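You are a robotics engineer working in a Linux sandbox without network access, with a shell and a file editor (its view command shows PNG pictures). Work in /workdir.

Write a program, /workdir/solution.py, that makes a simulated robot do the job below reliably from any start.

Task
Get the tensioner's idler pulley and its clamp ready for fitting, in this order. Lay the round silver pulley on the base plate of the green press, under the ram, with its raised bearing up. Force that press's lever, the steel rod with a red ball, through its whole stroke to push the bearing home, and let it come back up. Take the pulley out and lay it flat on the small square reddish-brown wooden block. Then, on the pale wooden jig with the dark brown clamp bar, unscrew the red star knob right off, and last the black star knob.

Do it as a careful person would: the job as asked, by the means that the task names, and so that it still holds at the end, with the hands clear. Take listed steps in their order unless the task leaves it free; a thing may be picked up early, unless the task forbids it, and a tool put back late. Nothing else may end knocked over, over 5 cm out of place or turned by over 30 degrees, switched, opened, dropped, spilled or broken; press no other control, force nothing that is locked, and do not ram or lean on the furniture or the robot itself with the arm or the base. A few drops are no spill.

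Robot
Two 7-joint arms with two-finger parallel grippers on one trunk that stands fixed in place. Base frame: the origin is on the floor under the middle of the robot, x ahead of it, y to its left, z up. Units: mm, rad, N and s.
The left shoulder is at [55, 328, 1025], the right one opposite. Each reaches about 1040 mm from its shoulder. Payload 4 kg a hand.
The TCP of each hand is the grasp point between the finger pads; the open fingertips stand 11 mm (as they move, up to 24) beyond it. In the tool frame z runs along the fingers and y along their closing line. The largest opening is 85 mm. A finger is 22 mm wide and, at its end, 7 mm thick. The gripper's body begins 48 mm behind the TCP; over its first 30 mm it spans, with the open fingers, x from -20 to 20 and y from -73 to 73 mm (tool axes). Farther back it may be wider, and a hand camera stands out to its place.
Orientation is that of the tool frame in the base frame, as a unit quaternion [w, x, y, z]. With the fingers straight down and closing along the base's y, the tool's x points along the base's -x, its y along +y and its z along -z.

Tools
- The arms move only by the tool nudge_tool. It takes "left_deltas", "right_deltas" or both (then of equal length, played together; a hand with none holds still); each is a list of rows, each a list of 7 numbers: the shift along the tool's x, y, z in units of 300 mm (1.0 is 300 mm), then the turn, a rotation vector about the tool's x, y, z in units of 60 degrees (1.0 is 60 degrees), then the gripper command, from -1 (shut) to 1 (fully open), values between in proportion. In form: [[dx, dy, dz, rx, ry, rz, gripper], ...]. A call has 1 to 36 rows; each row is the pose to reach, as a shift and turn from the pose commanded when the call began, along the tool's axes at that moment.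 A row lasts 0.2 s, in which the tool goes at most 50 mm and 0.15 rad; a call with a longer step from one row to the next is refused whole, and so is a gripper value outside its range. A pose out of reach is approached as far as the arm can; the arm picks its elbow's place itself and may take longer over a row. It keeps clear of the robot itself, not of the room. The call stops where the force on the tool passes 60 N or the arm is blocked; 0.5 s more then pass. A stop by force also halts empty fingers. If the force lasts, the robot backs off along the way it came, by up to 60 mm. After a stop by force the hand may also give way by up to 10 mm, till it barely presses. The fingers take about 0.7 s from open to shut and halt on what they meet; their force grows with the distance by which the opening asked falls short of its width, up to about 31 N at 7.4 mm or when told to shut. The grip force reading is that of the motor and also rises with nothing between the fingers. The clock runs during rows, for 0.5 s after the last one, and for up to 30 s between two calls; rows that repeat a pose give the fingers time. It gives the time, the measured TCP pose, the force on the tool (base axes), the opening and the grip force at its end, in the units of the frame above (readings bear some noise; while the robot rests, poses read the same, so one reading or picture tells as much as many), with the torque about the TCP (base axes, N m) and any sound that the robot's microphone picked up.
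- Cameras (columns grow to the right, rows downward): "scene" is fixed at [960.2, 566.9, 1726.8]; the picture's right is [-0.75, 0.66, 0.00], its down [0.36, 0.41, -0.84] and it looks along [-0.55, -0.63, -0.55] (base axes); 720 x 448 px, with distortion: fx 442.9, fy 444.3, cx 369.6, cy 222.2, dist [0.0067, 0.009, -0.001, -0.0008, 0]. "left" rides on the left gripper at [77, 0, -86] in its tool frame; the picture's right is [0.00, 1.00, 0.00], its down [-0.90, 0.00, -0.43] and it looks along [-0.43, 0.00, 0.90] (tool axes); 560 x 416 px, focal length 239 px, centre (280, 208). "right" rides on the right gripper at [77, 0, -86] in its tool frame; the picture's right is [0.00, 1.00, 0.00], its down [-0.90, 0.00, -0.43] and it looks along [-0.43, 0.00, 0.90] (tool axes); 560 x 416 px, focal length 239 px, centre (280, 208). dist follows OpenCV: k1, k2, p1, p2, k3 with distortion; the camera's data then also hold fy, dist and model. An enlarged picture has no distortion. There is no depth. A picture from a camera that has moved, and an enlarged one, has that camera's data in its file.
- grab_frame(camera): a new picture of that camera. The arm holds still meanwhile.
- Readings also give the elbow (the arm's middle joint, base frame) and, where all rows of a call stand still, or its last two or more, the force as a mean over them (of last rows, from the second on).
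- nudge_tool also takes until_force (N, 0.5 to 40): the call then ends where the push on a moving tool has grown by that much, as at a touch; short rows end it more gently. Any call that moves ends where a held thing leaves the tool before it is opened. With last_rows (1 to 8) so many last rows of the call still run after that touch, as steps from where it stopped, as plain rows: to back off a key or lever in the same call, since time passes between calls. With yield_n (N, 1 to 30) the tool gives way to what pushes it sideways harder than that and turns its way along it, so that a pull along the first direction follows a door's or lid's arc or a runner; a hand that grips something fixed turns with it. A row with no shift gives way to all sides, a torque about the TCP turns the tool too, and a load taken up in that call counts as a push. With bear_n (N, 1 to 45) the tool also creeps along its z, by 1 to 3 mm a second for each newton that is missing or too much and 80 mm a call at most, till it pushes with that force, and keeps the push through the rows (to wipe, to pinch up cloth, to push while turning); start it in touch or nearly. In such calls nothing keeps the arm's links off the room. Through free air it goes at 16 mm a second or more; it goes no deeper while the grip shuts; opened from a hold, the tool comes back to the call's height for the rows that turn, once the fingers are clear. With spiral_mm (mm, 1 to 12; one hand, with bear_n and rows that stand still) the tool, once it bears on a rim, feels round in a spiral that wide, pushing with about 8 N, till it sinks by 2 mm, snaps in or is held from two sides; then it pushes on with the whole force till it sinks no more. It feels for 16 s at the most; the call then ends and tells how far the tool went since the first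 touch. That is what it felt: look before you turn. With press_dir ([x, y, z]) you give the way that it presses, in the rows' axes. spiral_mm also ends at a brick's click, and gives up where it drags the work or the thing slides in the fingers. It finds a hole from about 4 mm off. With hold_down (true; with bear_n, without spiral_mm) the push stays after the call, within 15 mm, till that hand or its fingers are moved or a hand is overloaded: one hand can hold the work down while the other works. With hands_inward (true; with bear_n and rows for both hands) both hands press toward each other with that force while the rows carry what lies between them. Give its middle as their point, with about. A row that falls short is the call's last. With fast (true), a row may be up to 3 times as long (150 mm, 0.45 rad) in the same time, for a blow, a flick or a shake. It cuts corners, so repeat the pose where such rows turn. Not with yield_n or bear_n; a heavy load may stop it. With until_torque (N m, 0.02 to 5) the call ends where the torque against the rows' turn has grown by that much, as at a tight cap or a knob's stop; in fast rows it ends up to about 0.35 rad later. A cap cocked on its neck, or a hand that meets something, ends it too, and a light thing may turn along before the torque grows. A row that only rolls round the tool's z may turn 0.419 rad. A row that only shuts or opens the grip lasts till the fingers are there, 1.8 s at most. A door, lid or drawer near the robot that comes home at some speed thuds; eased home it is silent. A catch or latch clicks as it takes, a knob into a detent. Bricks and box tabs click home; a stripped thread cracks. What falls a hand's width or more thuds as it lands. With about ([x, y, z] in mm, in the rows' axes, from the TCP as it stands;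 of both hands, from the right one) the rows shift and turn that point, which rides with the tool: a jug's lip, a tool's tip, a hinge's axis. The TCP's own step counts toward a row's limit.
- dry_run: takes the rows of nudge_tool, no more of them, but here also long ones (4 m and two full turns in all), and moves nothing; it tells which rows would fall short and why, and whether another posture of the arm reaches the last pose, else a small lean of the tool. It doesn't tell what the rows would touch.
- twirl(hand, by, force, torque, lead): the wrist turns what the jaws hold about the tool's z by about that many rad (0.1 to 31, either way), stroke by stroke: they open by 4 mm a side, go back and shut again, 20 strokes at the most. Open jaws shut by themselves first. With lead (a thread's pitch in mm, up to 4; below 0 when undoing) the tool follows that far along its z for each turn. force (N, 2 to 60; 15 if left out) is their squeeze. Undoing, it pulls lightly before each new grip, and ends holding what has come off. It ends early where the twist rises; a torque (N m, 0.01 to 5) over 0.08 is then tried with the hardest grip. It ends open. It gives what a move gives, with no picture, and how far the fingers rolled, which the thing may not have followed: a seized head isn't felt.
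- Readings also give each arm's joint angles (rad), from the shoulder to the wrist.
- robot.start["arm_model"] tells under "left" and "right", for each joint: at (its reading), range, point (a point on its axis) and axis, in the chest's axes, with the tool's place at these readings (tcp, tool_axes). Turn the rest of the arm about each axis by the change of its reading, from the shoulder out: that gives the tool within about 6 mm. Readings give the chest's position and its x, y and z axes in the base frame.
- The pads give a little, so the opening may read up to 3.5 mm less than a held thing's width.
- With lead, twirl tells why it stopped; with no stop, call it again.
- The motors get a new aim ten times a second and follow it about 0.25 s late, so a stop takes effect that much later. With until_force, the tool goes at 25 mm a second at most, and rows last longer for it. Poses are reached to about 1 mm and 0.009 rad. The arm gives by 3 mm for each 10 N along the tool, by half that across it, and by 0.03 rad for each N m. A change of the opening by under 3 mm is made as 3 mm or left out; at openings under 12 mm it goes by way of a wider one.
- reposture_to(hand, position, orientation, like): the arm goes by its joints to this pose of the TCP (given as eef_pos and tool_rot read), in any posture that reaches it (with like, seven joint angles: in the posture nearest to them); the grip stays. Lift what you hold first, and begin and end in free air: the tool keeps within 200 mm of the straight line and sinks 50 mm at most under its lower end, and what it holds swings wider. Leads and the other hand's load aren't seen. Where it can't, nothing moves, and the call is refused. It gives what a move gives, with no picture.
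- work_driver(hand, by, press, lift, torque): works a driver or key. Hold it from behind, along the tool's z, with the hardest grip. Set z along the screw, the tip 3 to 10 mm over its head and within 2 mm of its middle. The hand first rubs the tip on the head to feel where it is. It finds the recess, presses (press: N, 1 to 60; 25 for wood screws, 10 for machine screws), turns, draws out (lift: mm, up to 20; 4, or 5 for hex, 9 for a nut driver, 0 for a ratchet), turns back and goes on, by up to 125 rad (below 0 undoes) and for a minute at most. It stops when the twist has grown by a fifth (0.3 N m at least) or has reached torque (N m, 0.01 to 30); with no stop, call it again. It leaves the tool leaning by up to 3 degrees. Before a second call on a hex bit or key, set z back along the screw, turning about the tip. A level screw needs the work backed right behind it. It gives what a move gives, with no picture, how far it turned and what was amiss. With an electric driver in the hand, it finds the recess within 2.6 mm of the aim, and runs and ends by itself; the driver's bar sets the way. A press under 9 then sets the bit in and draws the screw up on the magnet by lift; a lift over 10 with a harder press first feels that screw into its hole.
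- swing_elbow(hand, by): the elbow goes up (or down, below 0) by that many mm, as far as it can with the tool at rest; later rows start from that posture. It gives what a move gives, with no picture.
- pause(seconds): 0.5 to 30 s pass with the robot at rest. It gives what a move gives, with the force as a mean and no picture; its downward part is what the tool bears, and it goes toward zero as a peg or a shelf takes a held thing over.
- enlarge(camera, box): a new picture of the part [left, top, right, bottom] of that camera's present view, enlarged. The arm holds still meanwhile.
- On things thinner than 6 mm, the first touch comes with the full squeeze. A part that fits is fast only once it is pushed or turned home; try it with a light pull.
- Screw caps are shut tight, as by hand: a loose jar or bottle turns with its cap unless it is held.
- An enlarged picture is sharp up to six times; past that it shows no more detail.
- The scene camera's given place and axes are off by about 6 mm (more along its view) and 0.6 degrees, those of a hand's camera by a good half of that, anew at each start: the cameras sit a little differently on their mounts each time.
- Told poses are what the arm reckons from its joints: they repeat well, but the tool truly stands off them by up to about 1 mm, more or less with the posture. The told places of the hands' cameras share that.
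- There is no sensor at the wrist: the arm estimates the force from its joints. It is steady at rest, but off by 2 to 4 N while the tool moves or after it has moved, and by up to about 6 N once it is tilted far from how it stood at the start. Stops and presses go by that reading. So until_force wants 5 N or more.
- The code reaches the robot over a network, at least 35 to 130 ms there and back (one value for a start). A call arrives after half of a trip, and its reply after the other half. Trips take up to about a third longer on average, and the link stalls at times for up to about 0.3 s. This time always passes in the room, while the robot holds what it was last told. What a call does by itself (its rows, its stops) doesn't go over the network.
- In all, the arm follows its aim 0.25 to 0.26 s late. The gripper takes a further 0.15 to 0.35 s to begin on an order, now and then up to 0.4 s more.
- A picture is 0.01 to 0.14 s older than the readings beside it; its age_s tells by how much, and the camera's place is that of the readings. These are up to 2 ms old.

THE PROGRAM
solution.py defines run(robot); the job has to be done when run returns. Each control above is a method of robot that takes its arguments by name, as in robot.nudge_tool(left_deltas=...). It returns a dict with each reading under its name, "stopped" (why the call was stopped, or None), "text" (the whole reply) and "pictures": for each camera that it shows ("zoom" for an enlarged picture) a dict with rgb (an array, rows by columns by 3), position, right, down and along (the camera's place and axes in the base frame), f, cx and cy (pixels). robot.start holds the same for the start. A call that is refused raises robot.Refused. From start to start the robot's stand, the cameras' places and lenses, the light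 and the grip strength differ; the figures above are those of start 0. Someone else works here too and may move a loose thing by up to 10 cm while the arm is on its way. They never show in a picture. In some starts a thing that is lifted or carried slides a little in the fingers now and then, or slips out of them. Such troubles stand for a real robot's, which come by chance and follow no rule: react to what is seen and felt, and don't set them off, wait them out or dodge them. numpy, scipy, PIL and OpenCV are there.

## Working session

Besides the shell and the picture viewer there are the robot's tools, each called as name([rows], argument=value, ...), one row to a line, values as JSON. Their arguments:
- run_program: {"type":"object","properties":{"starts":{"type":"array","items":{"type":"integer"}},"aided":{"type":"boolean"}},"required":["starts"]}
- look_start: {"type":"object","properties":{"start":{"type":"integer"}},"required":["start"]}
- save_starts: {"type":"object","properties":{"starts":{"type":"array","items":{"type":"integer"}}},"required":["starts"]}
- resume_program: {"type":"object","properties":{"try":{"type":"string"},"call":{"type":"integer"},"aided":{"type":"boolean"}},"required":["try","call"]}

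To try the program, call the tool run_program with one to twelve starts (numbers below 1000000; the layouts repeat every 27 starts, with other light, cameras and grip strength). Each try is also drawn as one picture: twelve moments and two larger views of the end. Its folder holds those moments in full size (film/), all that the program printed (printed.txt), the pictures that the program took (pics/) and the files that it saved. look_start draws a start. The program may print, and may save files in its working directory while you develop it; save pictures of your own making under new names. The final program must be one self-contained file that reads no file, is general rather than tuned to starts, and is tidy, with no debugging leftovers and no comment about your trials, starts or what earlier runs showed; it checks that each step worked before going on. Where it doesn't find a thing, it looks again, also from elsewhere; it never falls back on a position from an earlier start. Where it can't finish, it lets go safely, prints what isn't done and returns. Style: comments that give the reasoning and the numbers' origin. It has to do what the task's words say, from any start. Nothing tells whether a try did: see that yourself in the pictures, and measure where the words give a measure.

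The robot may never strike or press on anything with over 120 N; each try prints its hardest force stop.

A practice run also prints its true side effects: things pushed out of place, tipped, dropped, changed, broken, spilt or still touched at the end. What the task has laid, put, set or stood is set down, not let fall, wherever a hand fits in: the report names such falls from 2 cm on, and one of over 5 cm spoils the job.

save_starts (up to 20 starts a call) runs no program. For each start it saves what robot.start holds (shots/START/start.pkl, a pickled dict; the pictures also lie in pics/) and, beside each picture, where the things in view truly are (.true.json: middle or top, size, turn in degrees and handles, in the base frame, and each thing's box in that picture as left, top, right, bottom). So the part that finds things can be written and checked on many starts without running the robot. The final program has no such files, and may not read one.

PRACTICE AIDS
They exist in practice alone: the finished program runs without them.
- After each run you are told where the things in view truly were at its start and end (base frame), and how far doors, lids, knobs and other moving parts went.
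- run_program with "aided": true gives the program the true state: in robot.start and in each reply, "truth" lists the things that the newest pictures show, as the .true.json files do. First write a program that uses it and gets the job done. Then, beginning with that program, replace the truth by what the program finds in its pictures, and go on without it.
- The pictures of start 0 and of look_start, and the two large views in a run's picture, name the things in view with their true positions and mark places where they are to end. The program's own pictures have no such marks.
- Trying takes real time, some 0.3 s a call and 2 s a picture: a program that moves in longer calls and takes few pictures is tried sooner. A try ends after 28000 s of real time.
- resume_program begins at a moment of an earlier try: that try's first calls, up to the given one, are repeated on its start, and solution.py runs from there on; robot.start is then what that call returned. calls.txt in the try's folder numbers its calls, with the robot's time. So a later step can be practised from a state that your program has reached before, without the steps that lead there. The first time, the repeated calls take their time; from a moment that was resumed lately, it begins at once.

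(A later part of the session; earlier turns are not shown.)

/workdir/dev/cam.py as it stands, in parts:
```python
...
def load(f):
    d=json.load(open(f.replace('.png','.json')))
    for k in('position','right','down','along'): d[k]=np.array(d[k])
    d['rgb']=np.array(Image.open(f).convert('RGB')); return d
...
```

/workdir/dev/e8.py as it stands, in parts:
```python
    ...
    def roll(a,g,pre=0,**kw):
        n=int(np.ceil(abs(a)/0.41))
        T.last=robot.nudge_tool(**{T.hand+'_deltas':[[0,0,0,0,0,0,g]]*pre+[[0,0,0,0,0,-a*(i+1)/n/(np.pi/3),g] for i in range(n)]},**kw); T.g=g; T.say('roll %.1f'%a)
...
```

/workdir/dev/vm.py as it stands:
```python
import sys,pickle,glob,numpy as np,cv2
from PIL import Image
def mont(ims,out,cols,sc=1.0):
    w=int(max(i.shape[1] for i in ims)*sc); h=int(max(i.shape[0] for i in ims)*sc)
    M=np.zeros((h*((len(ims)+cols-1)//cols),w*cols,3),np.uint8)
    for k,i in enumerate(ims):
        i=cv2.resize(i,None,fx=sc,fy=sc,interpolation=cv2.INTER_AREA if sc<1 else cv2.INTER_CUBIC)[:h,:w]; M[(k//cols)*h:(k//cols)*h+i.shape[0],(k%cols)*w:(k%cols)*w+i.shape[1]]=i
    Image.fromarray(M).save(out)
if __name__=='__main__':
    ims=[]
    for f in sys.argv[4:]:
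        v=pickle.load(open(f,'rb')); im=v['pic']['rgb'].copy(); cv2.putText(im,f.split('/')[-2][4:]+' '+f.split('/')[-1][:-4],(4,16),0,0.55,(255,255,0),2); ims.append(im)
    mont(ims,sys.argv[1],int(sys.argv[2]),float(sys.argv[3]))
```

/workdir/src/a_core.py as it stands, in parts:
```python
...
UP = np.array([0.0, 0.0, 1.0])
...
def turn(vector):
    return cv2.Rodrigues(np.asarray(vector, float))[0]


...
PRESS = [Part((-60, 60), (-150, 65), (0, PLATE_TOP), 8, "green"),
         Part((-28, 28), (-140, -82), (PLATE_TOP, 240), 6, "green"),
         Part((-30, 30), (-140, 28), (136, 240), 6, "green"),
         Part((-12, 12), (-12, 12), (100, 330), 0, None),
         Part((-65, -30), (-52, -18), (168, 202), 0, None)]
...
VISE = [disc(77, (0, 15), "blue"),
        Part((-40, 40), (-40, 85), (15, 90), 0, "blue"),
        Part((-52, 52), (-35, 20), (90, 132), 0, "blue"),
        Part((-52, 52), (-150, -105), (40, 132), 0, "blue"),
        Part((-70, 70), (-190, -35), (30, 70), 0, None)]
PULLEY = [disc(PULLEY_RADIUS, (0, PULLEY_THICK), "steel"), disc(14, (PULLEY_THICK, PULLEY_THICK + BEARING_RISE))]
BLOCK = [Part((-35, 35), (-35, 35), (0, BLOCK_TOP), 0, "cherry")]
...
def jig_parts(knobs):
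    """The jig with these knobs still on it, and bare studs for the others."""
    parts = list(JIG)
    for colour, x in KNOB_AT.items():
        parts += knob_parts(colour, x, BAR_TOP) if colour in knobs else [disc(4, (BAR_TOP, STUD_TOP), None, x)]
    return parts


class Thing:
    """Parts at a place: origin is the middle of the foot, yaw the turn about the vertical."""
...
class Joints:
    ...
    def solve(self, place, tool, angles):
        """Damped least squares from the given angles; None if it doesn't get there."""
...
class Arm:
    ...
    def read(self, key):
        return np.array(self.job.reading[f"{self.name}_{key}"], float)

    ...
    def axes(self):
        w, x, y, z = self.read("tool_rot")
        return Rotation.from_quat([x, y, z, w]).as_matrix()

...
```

View /workdir/pics/m0.png

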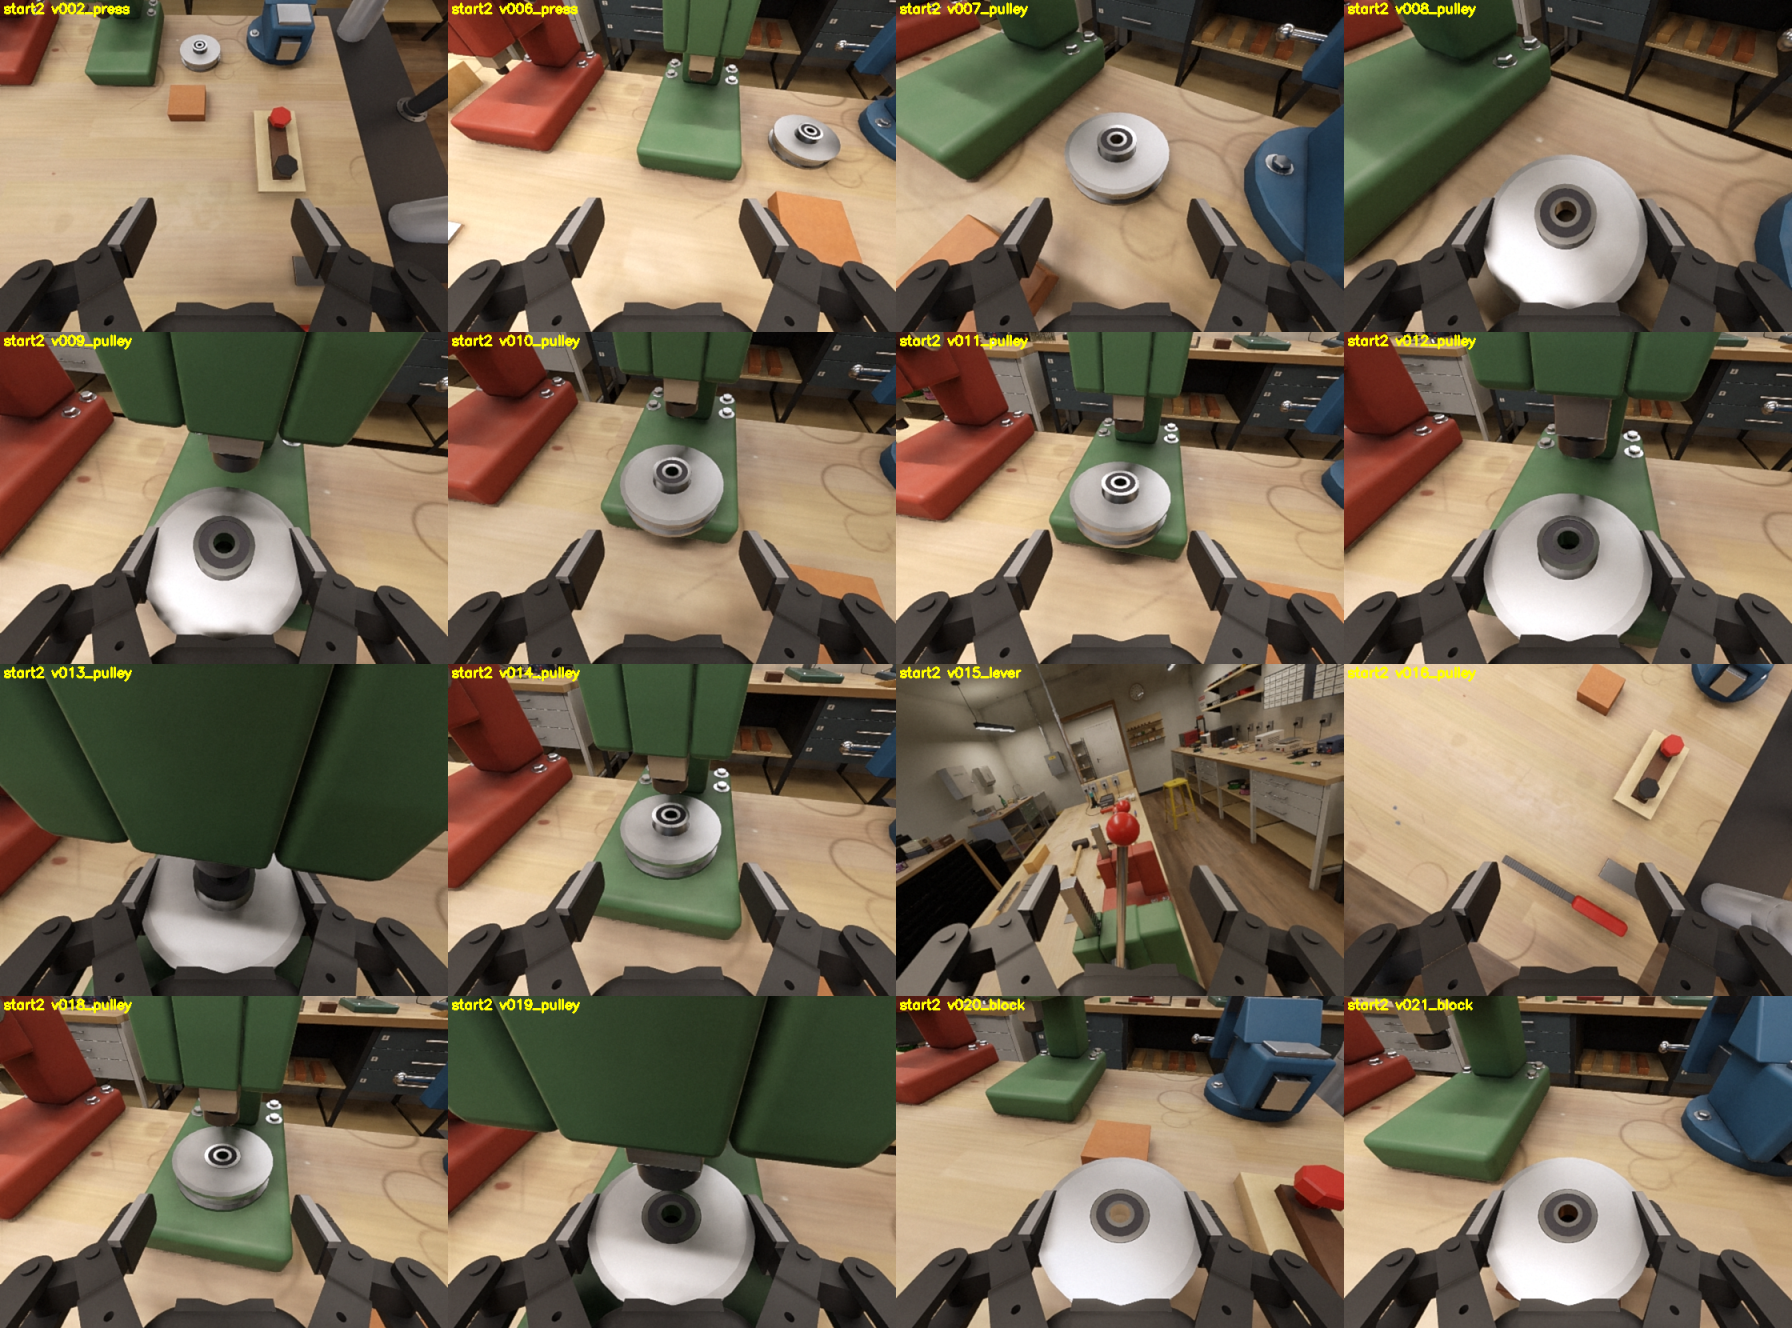

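View /workdir/pics/m1.png

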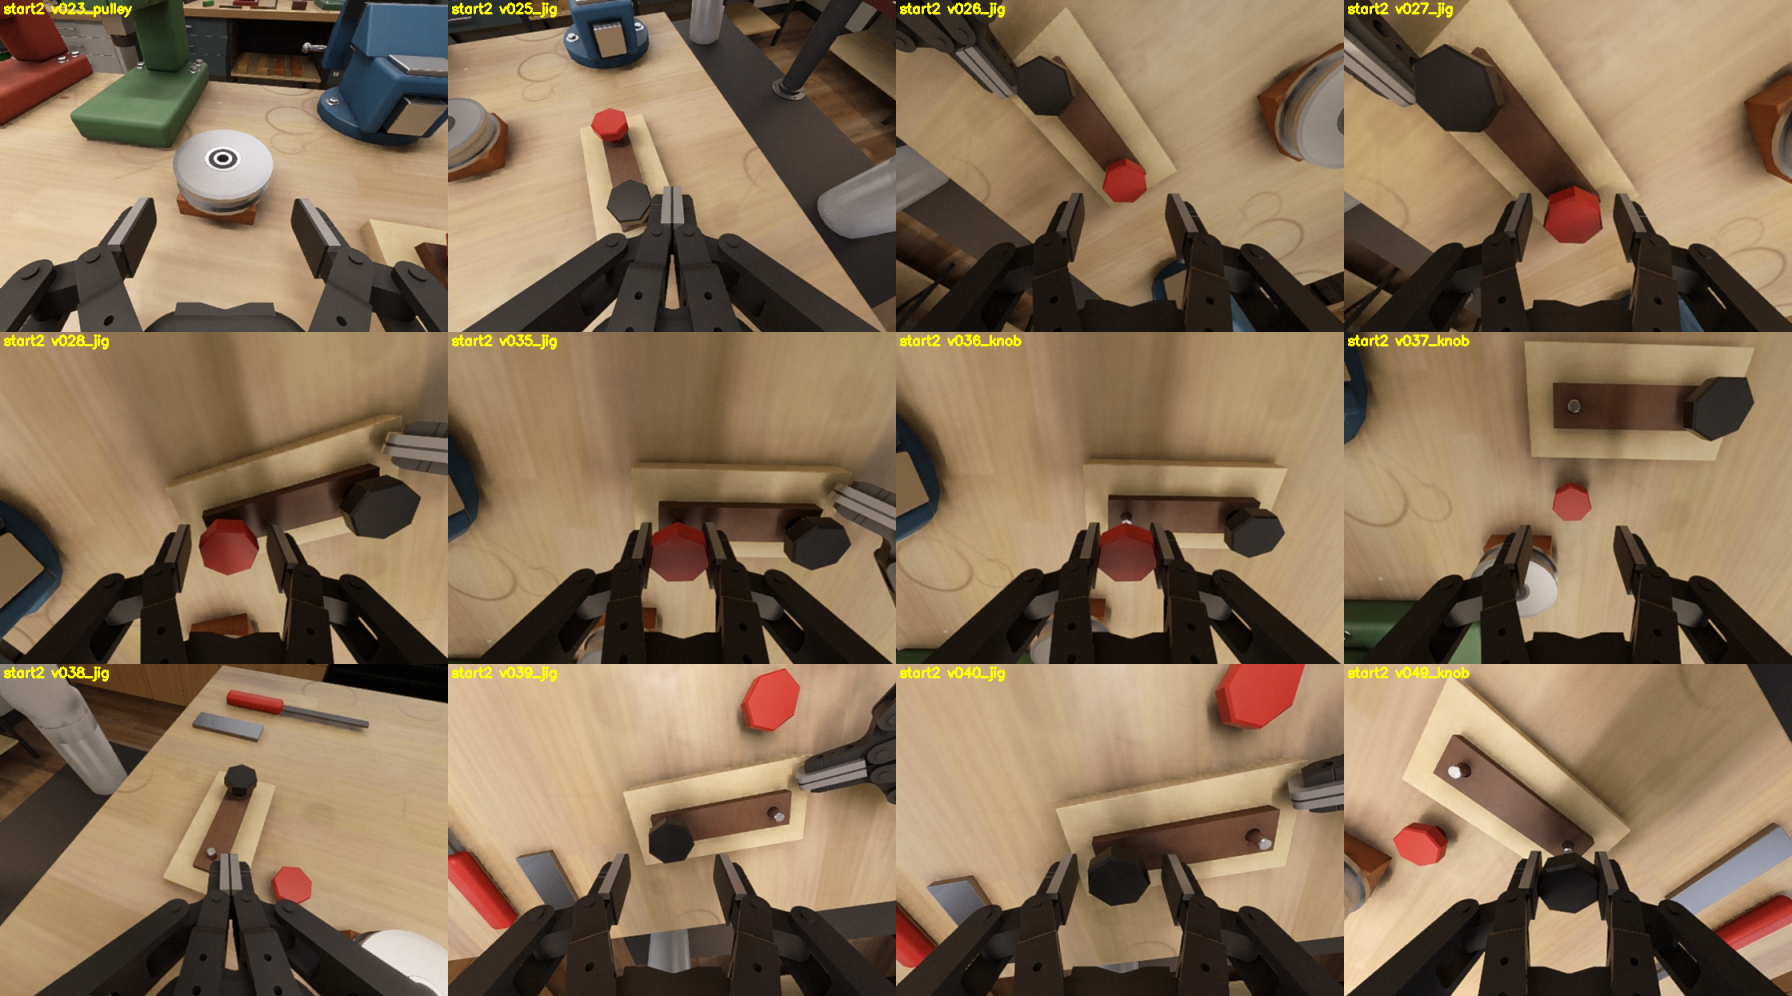

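```bash
cd /workdir; cat > src/b_view.py <<'E'


# ---------------------------------------------------------------- pictures

WOOD = np.array([200.0, 172.0, 136.0], np.float32)


def chroma(rgb):
    """Red less green and green less blue, in per cent of the pixel's sum, and its brightness."""
    r, g, b = np.moveaxis(rgb, -1, 0)
    total = r + g + b + 15
    return 100 * (r - g) / total, 100 * (g - b) / total, total / 3


def ramp(value, no, yes):
    return np.clip((value - no) / (yes - no), 0, 1)


def corners(part):
    """Points whose convex hull is the part."""
    (x0, x1), (y0, y1), r = part.x, part.y, part.corner
    angles = np.radians(np.arange(7.5, 360, 15)) if r else np.radians([45, 135, 225, 315])
    c, s = np.cos(angles), np.sin(angles)
    middle = np.column_stack([np.where(c > 0, x1 - r, x0 + r), np.where(s > 0, y1 - r, y0 + r)])
    rounded = r if r < min(x1 - x0, y1 - y0) / 4 else 0
    rings = []
    for a in np.radians([0, 45, 90] if rounded else [0]):
        inset, drop = rounded * (1 - np.cos(a)), rounded * (1 - np.sin(a))
        for z in (part.z[0] + drop, part.z[1] - drop):
            rings.append(np.column_stack([middle + (r - inset) * np.column_stack([c, s]), np.full(len(c), z)]))
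    return np.concatenate(rings)


class View:
    """A picture, with its colours set right by the bench's wood and a mask of what hides the bench."""

    def __init__(self, picture, shift=0.0):
        self.eye = np.array(picture["position"], float) + shift
        self.axes = np.column_stack([picture["right"], picture["down"], picture["along"]])
        self.focal = np.array([picture["f"], picture.get("fy") or picture["f"]], float)
        self.centre = np.array([picture["cx"], picture["cy"]], float) - 0.5
        rgb = cv2.GaussianBlur(picture["rgb"].astype(np.float32), (0, 0), 0.7)
        red, yellow, light = chroma(rgb)
        wood = (red > 1.5) & (red < 11) & (yellow > 3) & (yellow < 15) & (light > 90) & (rgb[..., 0] < 250)
        if wood.mean() > 0.03:
            wood &= light >= np.median(light[wood])
            rgb = rgb * (WOOD / np.median(rgb[wood], axis=0))
        self.rgb = rgb.astype(np.float32)
        self.free = np.ones(rgb.shape[:2], np.float32)

    def project(self, points):
        local = (points - self.eye) @ self.axes
        return self.centre + self.focal * local[..., :2] / np.maximum(local[..., 2:], 5.0)

    def depth(self, points):
        return (points - self.eye) @ self.axes[:, 2]

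    def hit(self, pixel, height):
        """Where the ray through a pixel meets a level plane."""
        ray = self.axes @ np.r_[(pixel - self.centre) / self.focal, 1.0]
        return self.eye + ray * (height - self.eye[2]) / min(ray[2], -1e-3)

    def sample(self, image, points):
        """The image's values at points in the room; zero outside the picture."""
        uv = self.project(points).astype(np.float32)
        flat = uv.reshape(-1, uv.shape[-2], 2)
        values = np.concatenate([cv2.remap(image, flat[k:k + 30000], None, cv2.INTER_LINEAR)
                                 for k in range(0, len(flat), 30000)])
        return values.reshape(uv.shape[:-1] + image.shape[2:])

    def fill(self, image, points, value, origin=(0, 0), zoom=1):
        """Paint the outline of a convex body."""
        uv = np.clip((self.project(points) - origin + 0.5) * zoom - 0.5, -20000, 20000)
        cv2.fillConvexPoly(image, cv2.convexHull(np.round(uv * 16).astype(np.int32)), value, shift=4)

    def hide_spheres(self, centres, radii):
        for centre, radius, depth in zip(self.project(centres), radii, self.depth(centres)):
            if depth > radius + 10:
                cv2.circle(self.free, tuple(centre.astype(int).tolist()), int(self.focal[0] * radius / depth) + 1, 0, -1)
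E
cat > dev/data.py <<'E'
import pickle,glob,sys
exec(open('src/a_core.py').read()); exec(open('src/b_view.py').read())
from PIL import Image
sys.path.insert(0,'dev')
from vm import mont
np.set_printoptions(precision=2,suppress=True,linewidth=200)
def dumps(pat): 
    for f in sorted(glob.glob(pat)): yield f,pickle.load(open(f,'rb'))
def true_things(v):
    T=v['all']; o={}
    A=np.array(T['arbor press anvil']['top'])-40*UP
    o['press']=Thing(PRESS,A); o['vise']=Thing(VISE,A+[-340,-68,0])
    for n,k,p in(('pulley','idler pulley',PULLEY),('block','cherry foot block',BLOCK),('jig','clamping jig',jig_parts(['red','black'] if v.get('knobs') is None else v['knobs']))):
        if k in T: t=T[k]; o[n]=Thing(p,[*t['centre'][:2],t['foot_top_z'][0]],t['yaw'])
    return o
def start_view(s,cam):
    import json
    d=pickle.load(open(f'shots/{s}/start.pkl','rb'))
    T={}
    for c in('scene','left','right'):
        for t in json.load(open(f'shots/{s}/pics/000_{c}.true.json'))['things']: T[t['name']]=t
    v=dict(pic=d['pictures'][cam],cam=cam,all=T,knobs=None,held=False)
    if cam!='scene':
        w,x,y,z=d[cam+'_tool_rot']; v.update(place=np.array(d[cam+'_eef_pos']),axes=Rotation.from_quat([x,y,z,w]).as_matrix(),gap=d[cam+'_finger_gap'])
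    return v
E
cat > dev/fing2.py <<'E'
exec(open('dev/data.py').read())
# mean edge picture after rough alignment, to find the nominal outline
def segs(tip,hx,y0,y1,pz,px):
    out=[]
    for s in(-1,1):
        S=[((hx,y0+1,tip),(hx,y1-1,tip),(0.6,0,1),8),((hx-2,y0,tip),(-hx+2,y0,tip),(0,-1,0),10),((-hx,y0,tip-2),(-hx,y0,tip-34),(0,-1,0),14),((hx,y1,tip-1),(hx,y1,tip-9),(0,1,0),6),((px,9,pz),(px,16,pz),(1,0,0.5),8)]
        for a,b,n,k in S:
            P=np.linspace(a,b,k)*[1,s,1]; out.append((P,np.array(n)*[1,s,1]))
    return out
ims=[]
for s in (0,3,7,12,20,33):
    v=start_view(s,'left'); V=View(v['pic']); im=cv2.resize(v['pic']['rgb'],None,fx=4,fy=4,interpolation=cv2.INTER_CUBIC)
    im=(255*(im/255.)**0.6).astype(np.uint8)
    for P,n in segs(11,11,42.65,49.65,-50,10):
        for u in V.project(v['place']+P@v['axes'].T): cv2.circle(im,tuple(((u+0.5)*4).astype(int).tolist()),2,(0,255,0),-1)
    ims.append(im[940:1660,560:1680])
mont(ims,'pics/m0.png',3,0.55)
E
python dev/fing2.py
```

```text
(no output)
```

View /workdir/pics/m0.png

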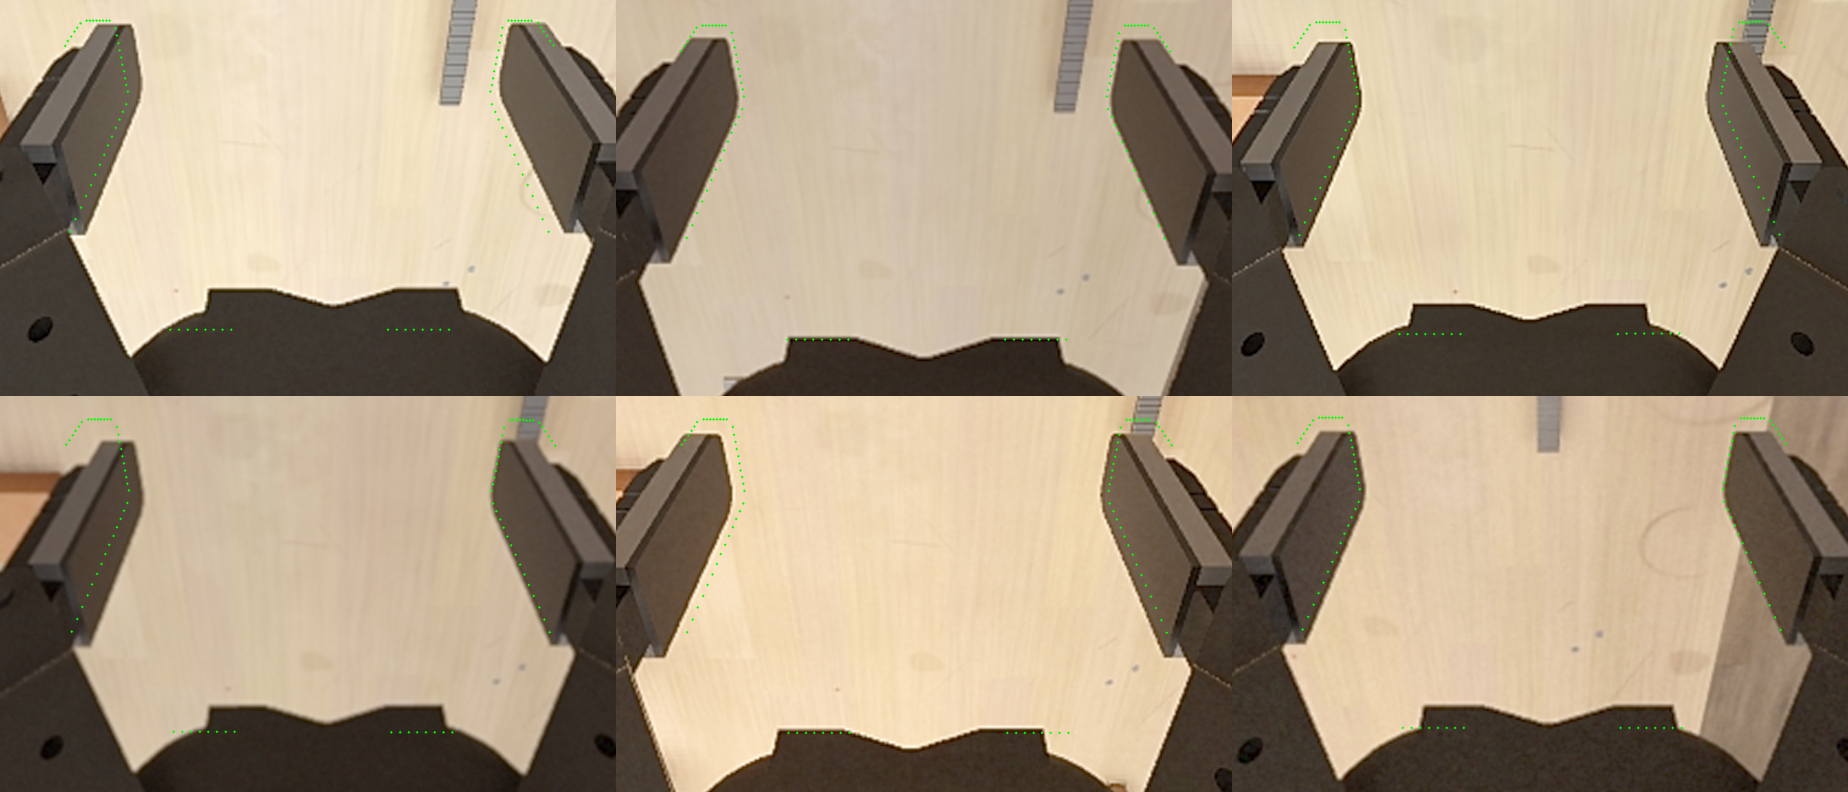

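```bash
cd /workdir; cat > dev/fing2.py <<'E'
exec(open('dev/data.py').read())
def segs(p):
    tz,y0,y0b,y1,pz,py=p
    return [((11,44,tz),(11,48.5,tz),6),((8,y0,9),(-7,y0,9),10),((-11,y0b,5),(-11,y0b,-22),14),((11,y1,8),(11,y1,2),5),((10,9.5,pz),(10,15.5,pz),10),((10,py,pz-0.5),(10,py,pz-1.8),4)]
HINT=[(0,0,1),(0,-1,0),(0,-1,0),(0,1,0),(0,0,1),(0,1,0)]
def measure(v,p):
    V=View(v['pic']); R=v['axes']; P=[];N=[];K=[]
    for k,((a,b,n),h) in enumerate(zip(segs(p),HINT)):
        for s in(-1,1):
            w=v['place']+(np.linspace(a,b,n)*[1,s,1])@R.T; u=V.project(w); d=u[-1]-u[0]; nn=np.array([d[1],-d[0]])/np.linalg.norm(d)
            if nn@(V.project(w[0]+R@(np.array(h)*[1,s,1]))-u[0])<0: nn=-nn
            P+=list(w); N+=[nn]*n; K+=[k]*n
    P=np.array(P);N=np.array(N);K=np.array(K); u=V.project(P)
    J=np.column_stack([((V.project(P-0.1*e)-u)*N).sum(1)/0.1 for e in R.T]+[((V.project(V.eye+(P-V.eye)@turn(np.radians(0.01)*e))-u)*N).sum(1)/0.01 for e in V.axes.T])
    d=np.arange(-30,30.01,0.25); uv=(u[:,None]+d[None,:,None]*N[:,None]).astype(np.float32)
    L=cv2.remap(V.rgb[...,0].copy(),uv,None,cv2.INTER_LINEAR,borderMode=cv2.BORDER_REPLICATE)
    E=np.zeros_like(L); E[:,4:-4]=L[:,8:]-L[:,:-8]; E=E/(np.minimum(np.roll(L,8,1),200)+40)*1.0 if 0 else E
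    g=np.arange(-6,6.01,0.5); T=np.array(list(product(g,g,g)))
    Es=cv2.GaussianBlur(np.clip(E,0,80),(0,0),5,sigmaY=0.01)
    idx=np.clip(np.round((T@J[:,:3].T+30)*4).astype(int),0,len(d)-1)
    t=T[Es[np.arange(len(P)),idx].sum(1).argmax()]
    x=np.r_[t,0,0,0]
    for win in(4,2.5,2):
        pred=J@x; m=np.abs(d[None]-pred[:,None])<win
        Em=np.where(m,E,0); j=Em.argmax(1); ok=Em.max(1)>20
        W=np.where((np.abs(d[None]-d[j][:,None])<1.3),np.clip(E,0,None),0); meas=(W*d).sum(1)/(W.sum(1)+1e-9)
        w=ok/(1+((meas-pred)/win*2)**2)
        A=J.T*w@J/0.7**2+np.diag(1/np.array([2,2,2,.2,.2,.2])**2); x=np.linalg.solve(A,J.T*w@meas/0.7**2)
    return x,meas,J,K,ok,u,N
vs=[start_view(s,'left') for s in range(40)]
p=np.array([8.0,42.65,42.65,49.65,-48,17.0])
for it in range(6):
    out=[measure(v,p) for v in vs]; X=np.array([o[0] for o in out])
    mean=np.array([np.mean([np.median(o[1][(o[3]==k)&o[4]]) if 0 else np.mean(o[1][(o[3]==k)&o[4]]) for o in out if ((o[3]==k)&o[4]).any()]) for k in range(6)])
    res=[np.sqrt(np.mean((o[1]-o[2]@o[0])[o[4]]**2)) for o in out]
    print('p',p,'mean px',mean,'Xmean',X.mean(0),'std',X.std(0),'res %.2f %.2f'%(np.median(res),np.max(res)))
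    o=out[0]; sens=[]
    for k in range(6):
        q=p.copy(); q[k]+=0.1; o2=measure(vs[0],q); sens.append((((o2[5]-o[5])*o[6]).sum(1))[o[3]==k].mean()/0.1)
    p=p+mean/np.array(sens)
print(X[:8]); print([round(float(o[4].mean()),2) for o in out])
E
python dev/fing2.py
```

```text
p [  8.    42.65  42.65  49.65 -48.    17.  ] mean px [ 0.54  2.14 -0.55 -0.7   2.02 -2.32] Xmean [ 0.3   0.03 -0.65 -0.17 -0.05  0.05] std [3.02 2.15 3.22 0.1  0.21 0.14] res 1.02 1.37
p [  8.44  41.58  42.92  49.26 -47.51  16.39] mean px [-0.04  0.05 -0.01 -0.16  0.   -3.62] Xmean [-0.   -0.03 -0.29  0.04 -0.03  0.04] std [3.06 2.12 3.32 0.12 0.2  0.19] res 0.60 1.02
p [  8.41  41.55  42.92  49.17 -47.51  15.43] mean px [ 0.01  0.    0.    0.   -0.   -0.84] Xmean [-0.09 -0.23 -0.28  0.06  0.05  0.02] std [3.05 2.12 3.32 0.12 0.16 0.17] res 0.47 1.02
p [  8.42  41.55  42.92  49.17 -47.51  15.21] mean px [-0.01  0.    0.    0.    0.   -0.11] Xmean [-0.17 -0.2  -0.3   0.11  0.03  0.02] std [3.03 2.11 3.32 0.13 0.16 0.17] res 0.50 1.02
p [  8.41  41.55  42.92  49.17 -47.51  15.18] mean px [ 0.01 -0.    0.   -0.    0.   -0.03] Xmean [-0.18 -0.19 -0.3   0.11  0.03  0.02] std [3.03 2.11 3.32 0.14 0.16 0.17] res 0.50 1.02
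p [  8.42  41.55  42.92  49.17 -47.51  15.18] mean px [-0.01  0.    0.   -0.01  0.   -0.01] Xmean [-0.18 -0.19 -0.3   0.11  0.03  0.02] std [3.04 2.11 3.32 0.14 0.16 0.17] res 0.50 1.02
[[ 0.5  -3.19 -2.59  0.18  0.26  0.11]
 [-4.17 -2.23  2.06  0.1   0.18  0.42]
 [-1.42 -0.63  1.62  0.02  0.28 -0.26]
 [-0.41  0.24  2.41  0.11 -0.01 -0.08]
 [ 0.39  0.69 -4.95  0.08 -0.11 -0.29]
 [-7.7   2.84  5.21  0.02  0.25 -0.  ]
 [ 0.63  0.05 -1.95  0.3   0.03 -0.16]
 [ 6.39  1.19 -4.65  0.15  0.01 -0.07]]
[0.88, 0.98, 0.96, 0.91, 0.83, 0.88, 0.95, 0.84, 0.84, 0.93, 0.83, 0.84, 0.85, 0.92, 0.95, 0.91, 0.89, 0.49, 0.94, 0.89, 0.82, 0.89, 0.8, 0.83, 0.89, 0.89, 0.9, 0.88, 0.83, 0.9, 0.98, 0.86, 0.82, 0.98, 0.91, 0.85, 0.79, 0.93, 0.85, 0.81]
```

```bash
cd /workdir; cat >> dev/fing2.py <<'E'
ims=[]
for s in (0,1,5,7,17,4):
    v=vs[s]; x,meas,J,K,ok,u,N=out[s]; im=cv2.resize(v['pic']['rgb'],None,fx=4,fy=4,interpolation=cv2.INTER_CUBIC)
    im=(255*(im/255.)**0.6).astype(np.uint8)
    for q,o in zip(u+N*(J@x)[:,None],ok): cv2.circle(im,tuple(((q+0.5)*4).astype(int).tolist()),2,(0,255,0) if o else (255,0,0),-1)
    ims.append(im[940:1660,560:1680])
mont(ims,'pics/m0.png',3,0.55)
print(np.corrcoef(X.T)); print([np.round((np.array(v['pic']['position'])-v['place'])@v['axes'],1) for v in vs[:8]])
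E
python dev/fing2.py | tail -8
```

```text
[0.88, 0.98, 0.96, 0.91, 0.83, 0.88, 0.95, 0.84, 0.84, 0.93, 0.83, 0.84, 0.85, 0.92, 0.95, 0.91, 0.89, 0.49, 0.94, 0.89, 0.82, 0.89, 0.8, 0.83, 0.89, 0.89, 0.9, 0.88, 0.83, 0.9, 0.98, 0.86, 0.82, 0.98, 0.91, 0.85, 0.79, 0.93, 0.85, 0.81]
[[ 1.   -0.1  -0.57  0.23 -0.26 -0.04]
 [-0.1   1.   -0.14  0.09  0.19 -0.22]
 [-0.57 -0.14  1.   -0.33  0.18  0.  ]
 [ 0.23  0.09 -0.33  1.   -0.05 -0.04]
 [-0.26  0.19  0.18 -0.05  1.    0.16]
 [-0.04 -0.22  0.   -0.04  0.16  1.  ]]
[array([ 76.4,  -0.1, -85.2]), array([ 77.2,   0.2, -84.9]), array([ 76.9,  -0.1, -85.5]), array([ 77.3,  -0.4, -84.7]), array([ 77.3,  -0.4, -85.1]), array([ 77.1,   0.2, -85.3]), array([ 77.2,   0.4, -84.9]), array([ 76.4,   0.1, -84.9])]
```

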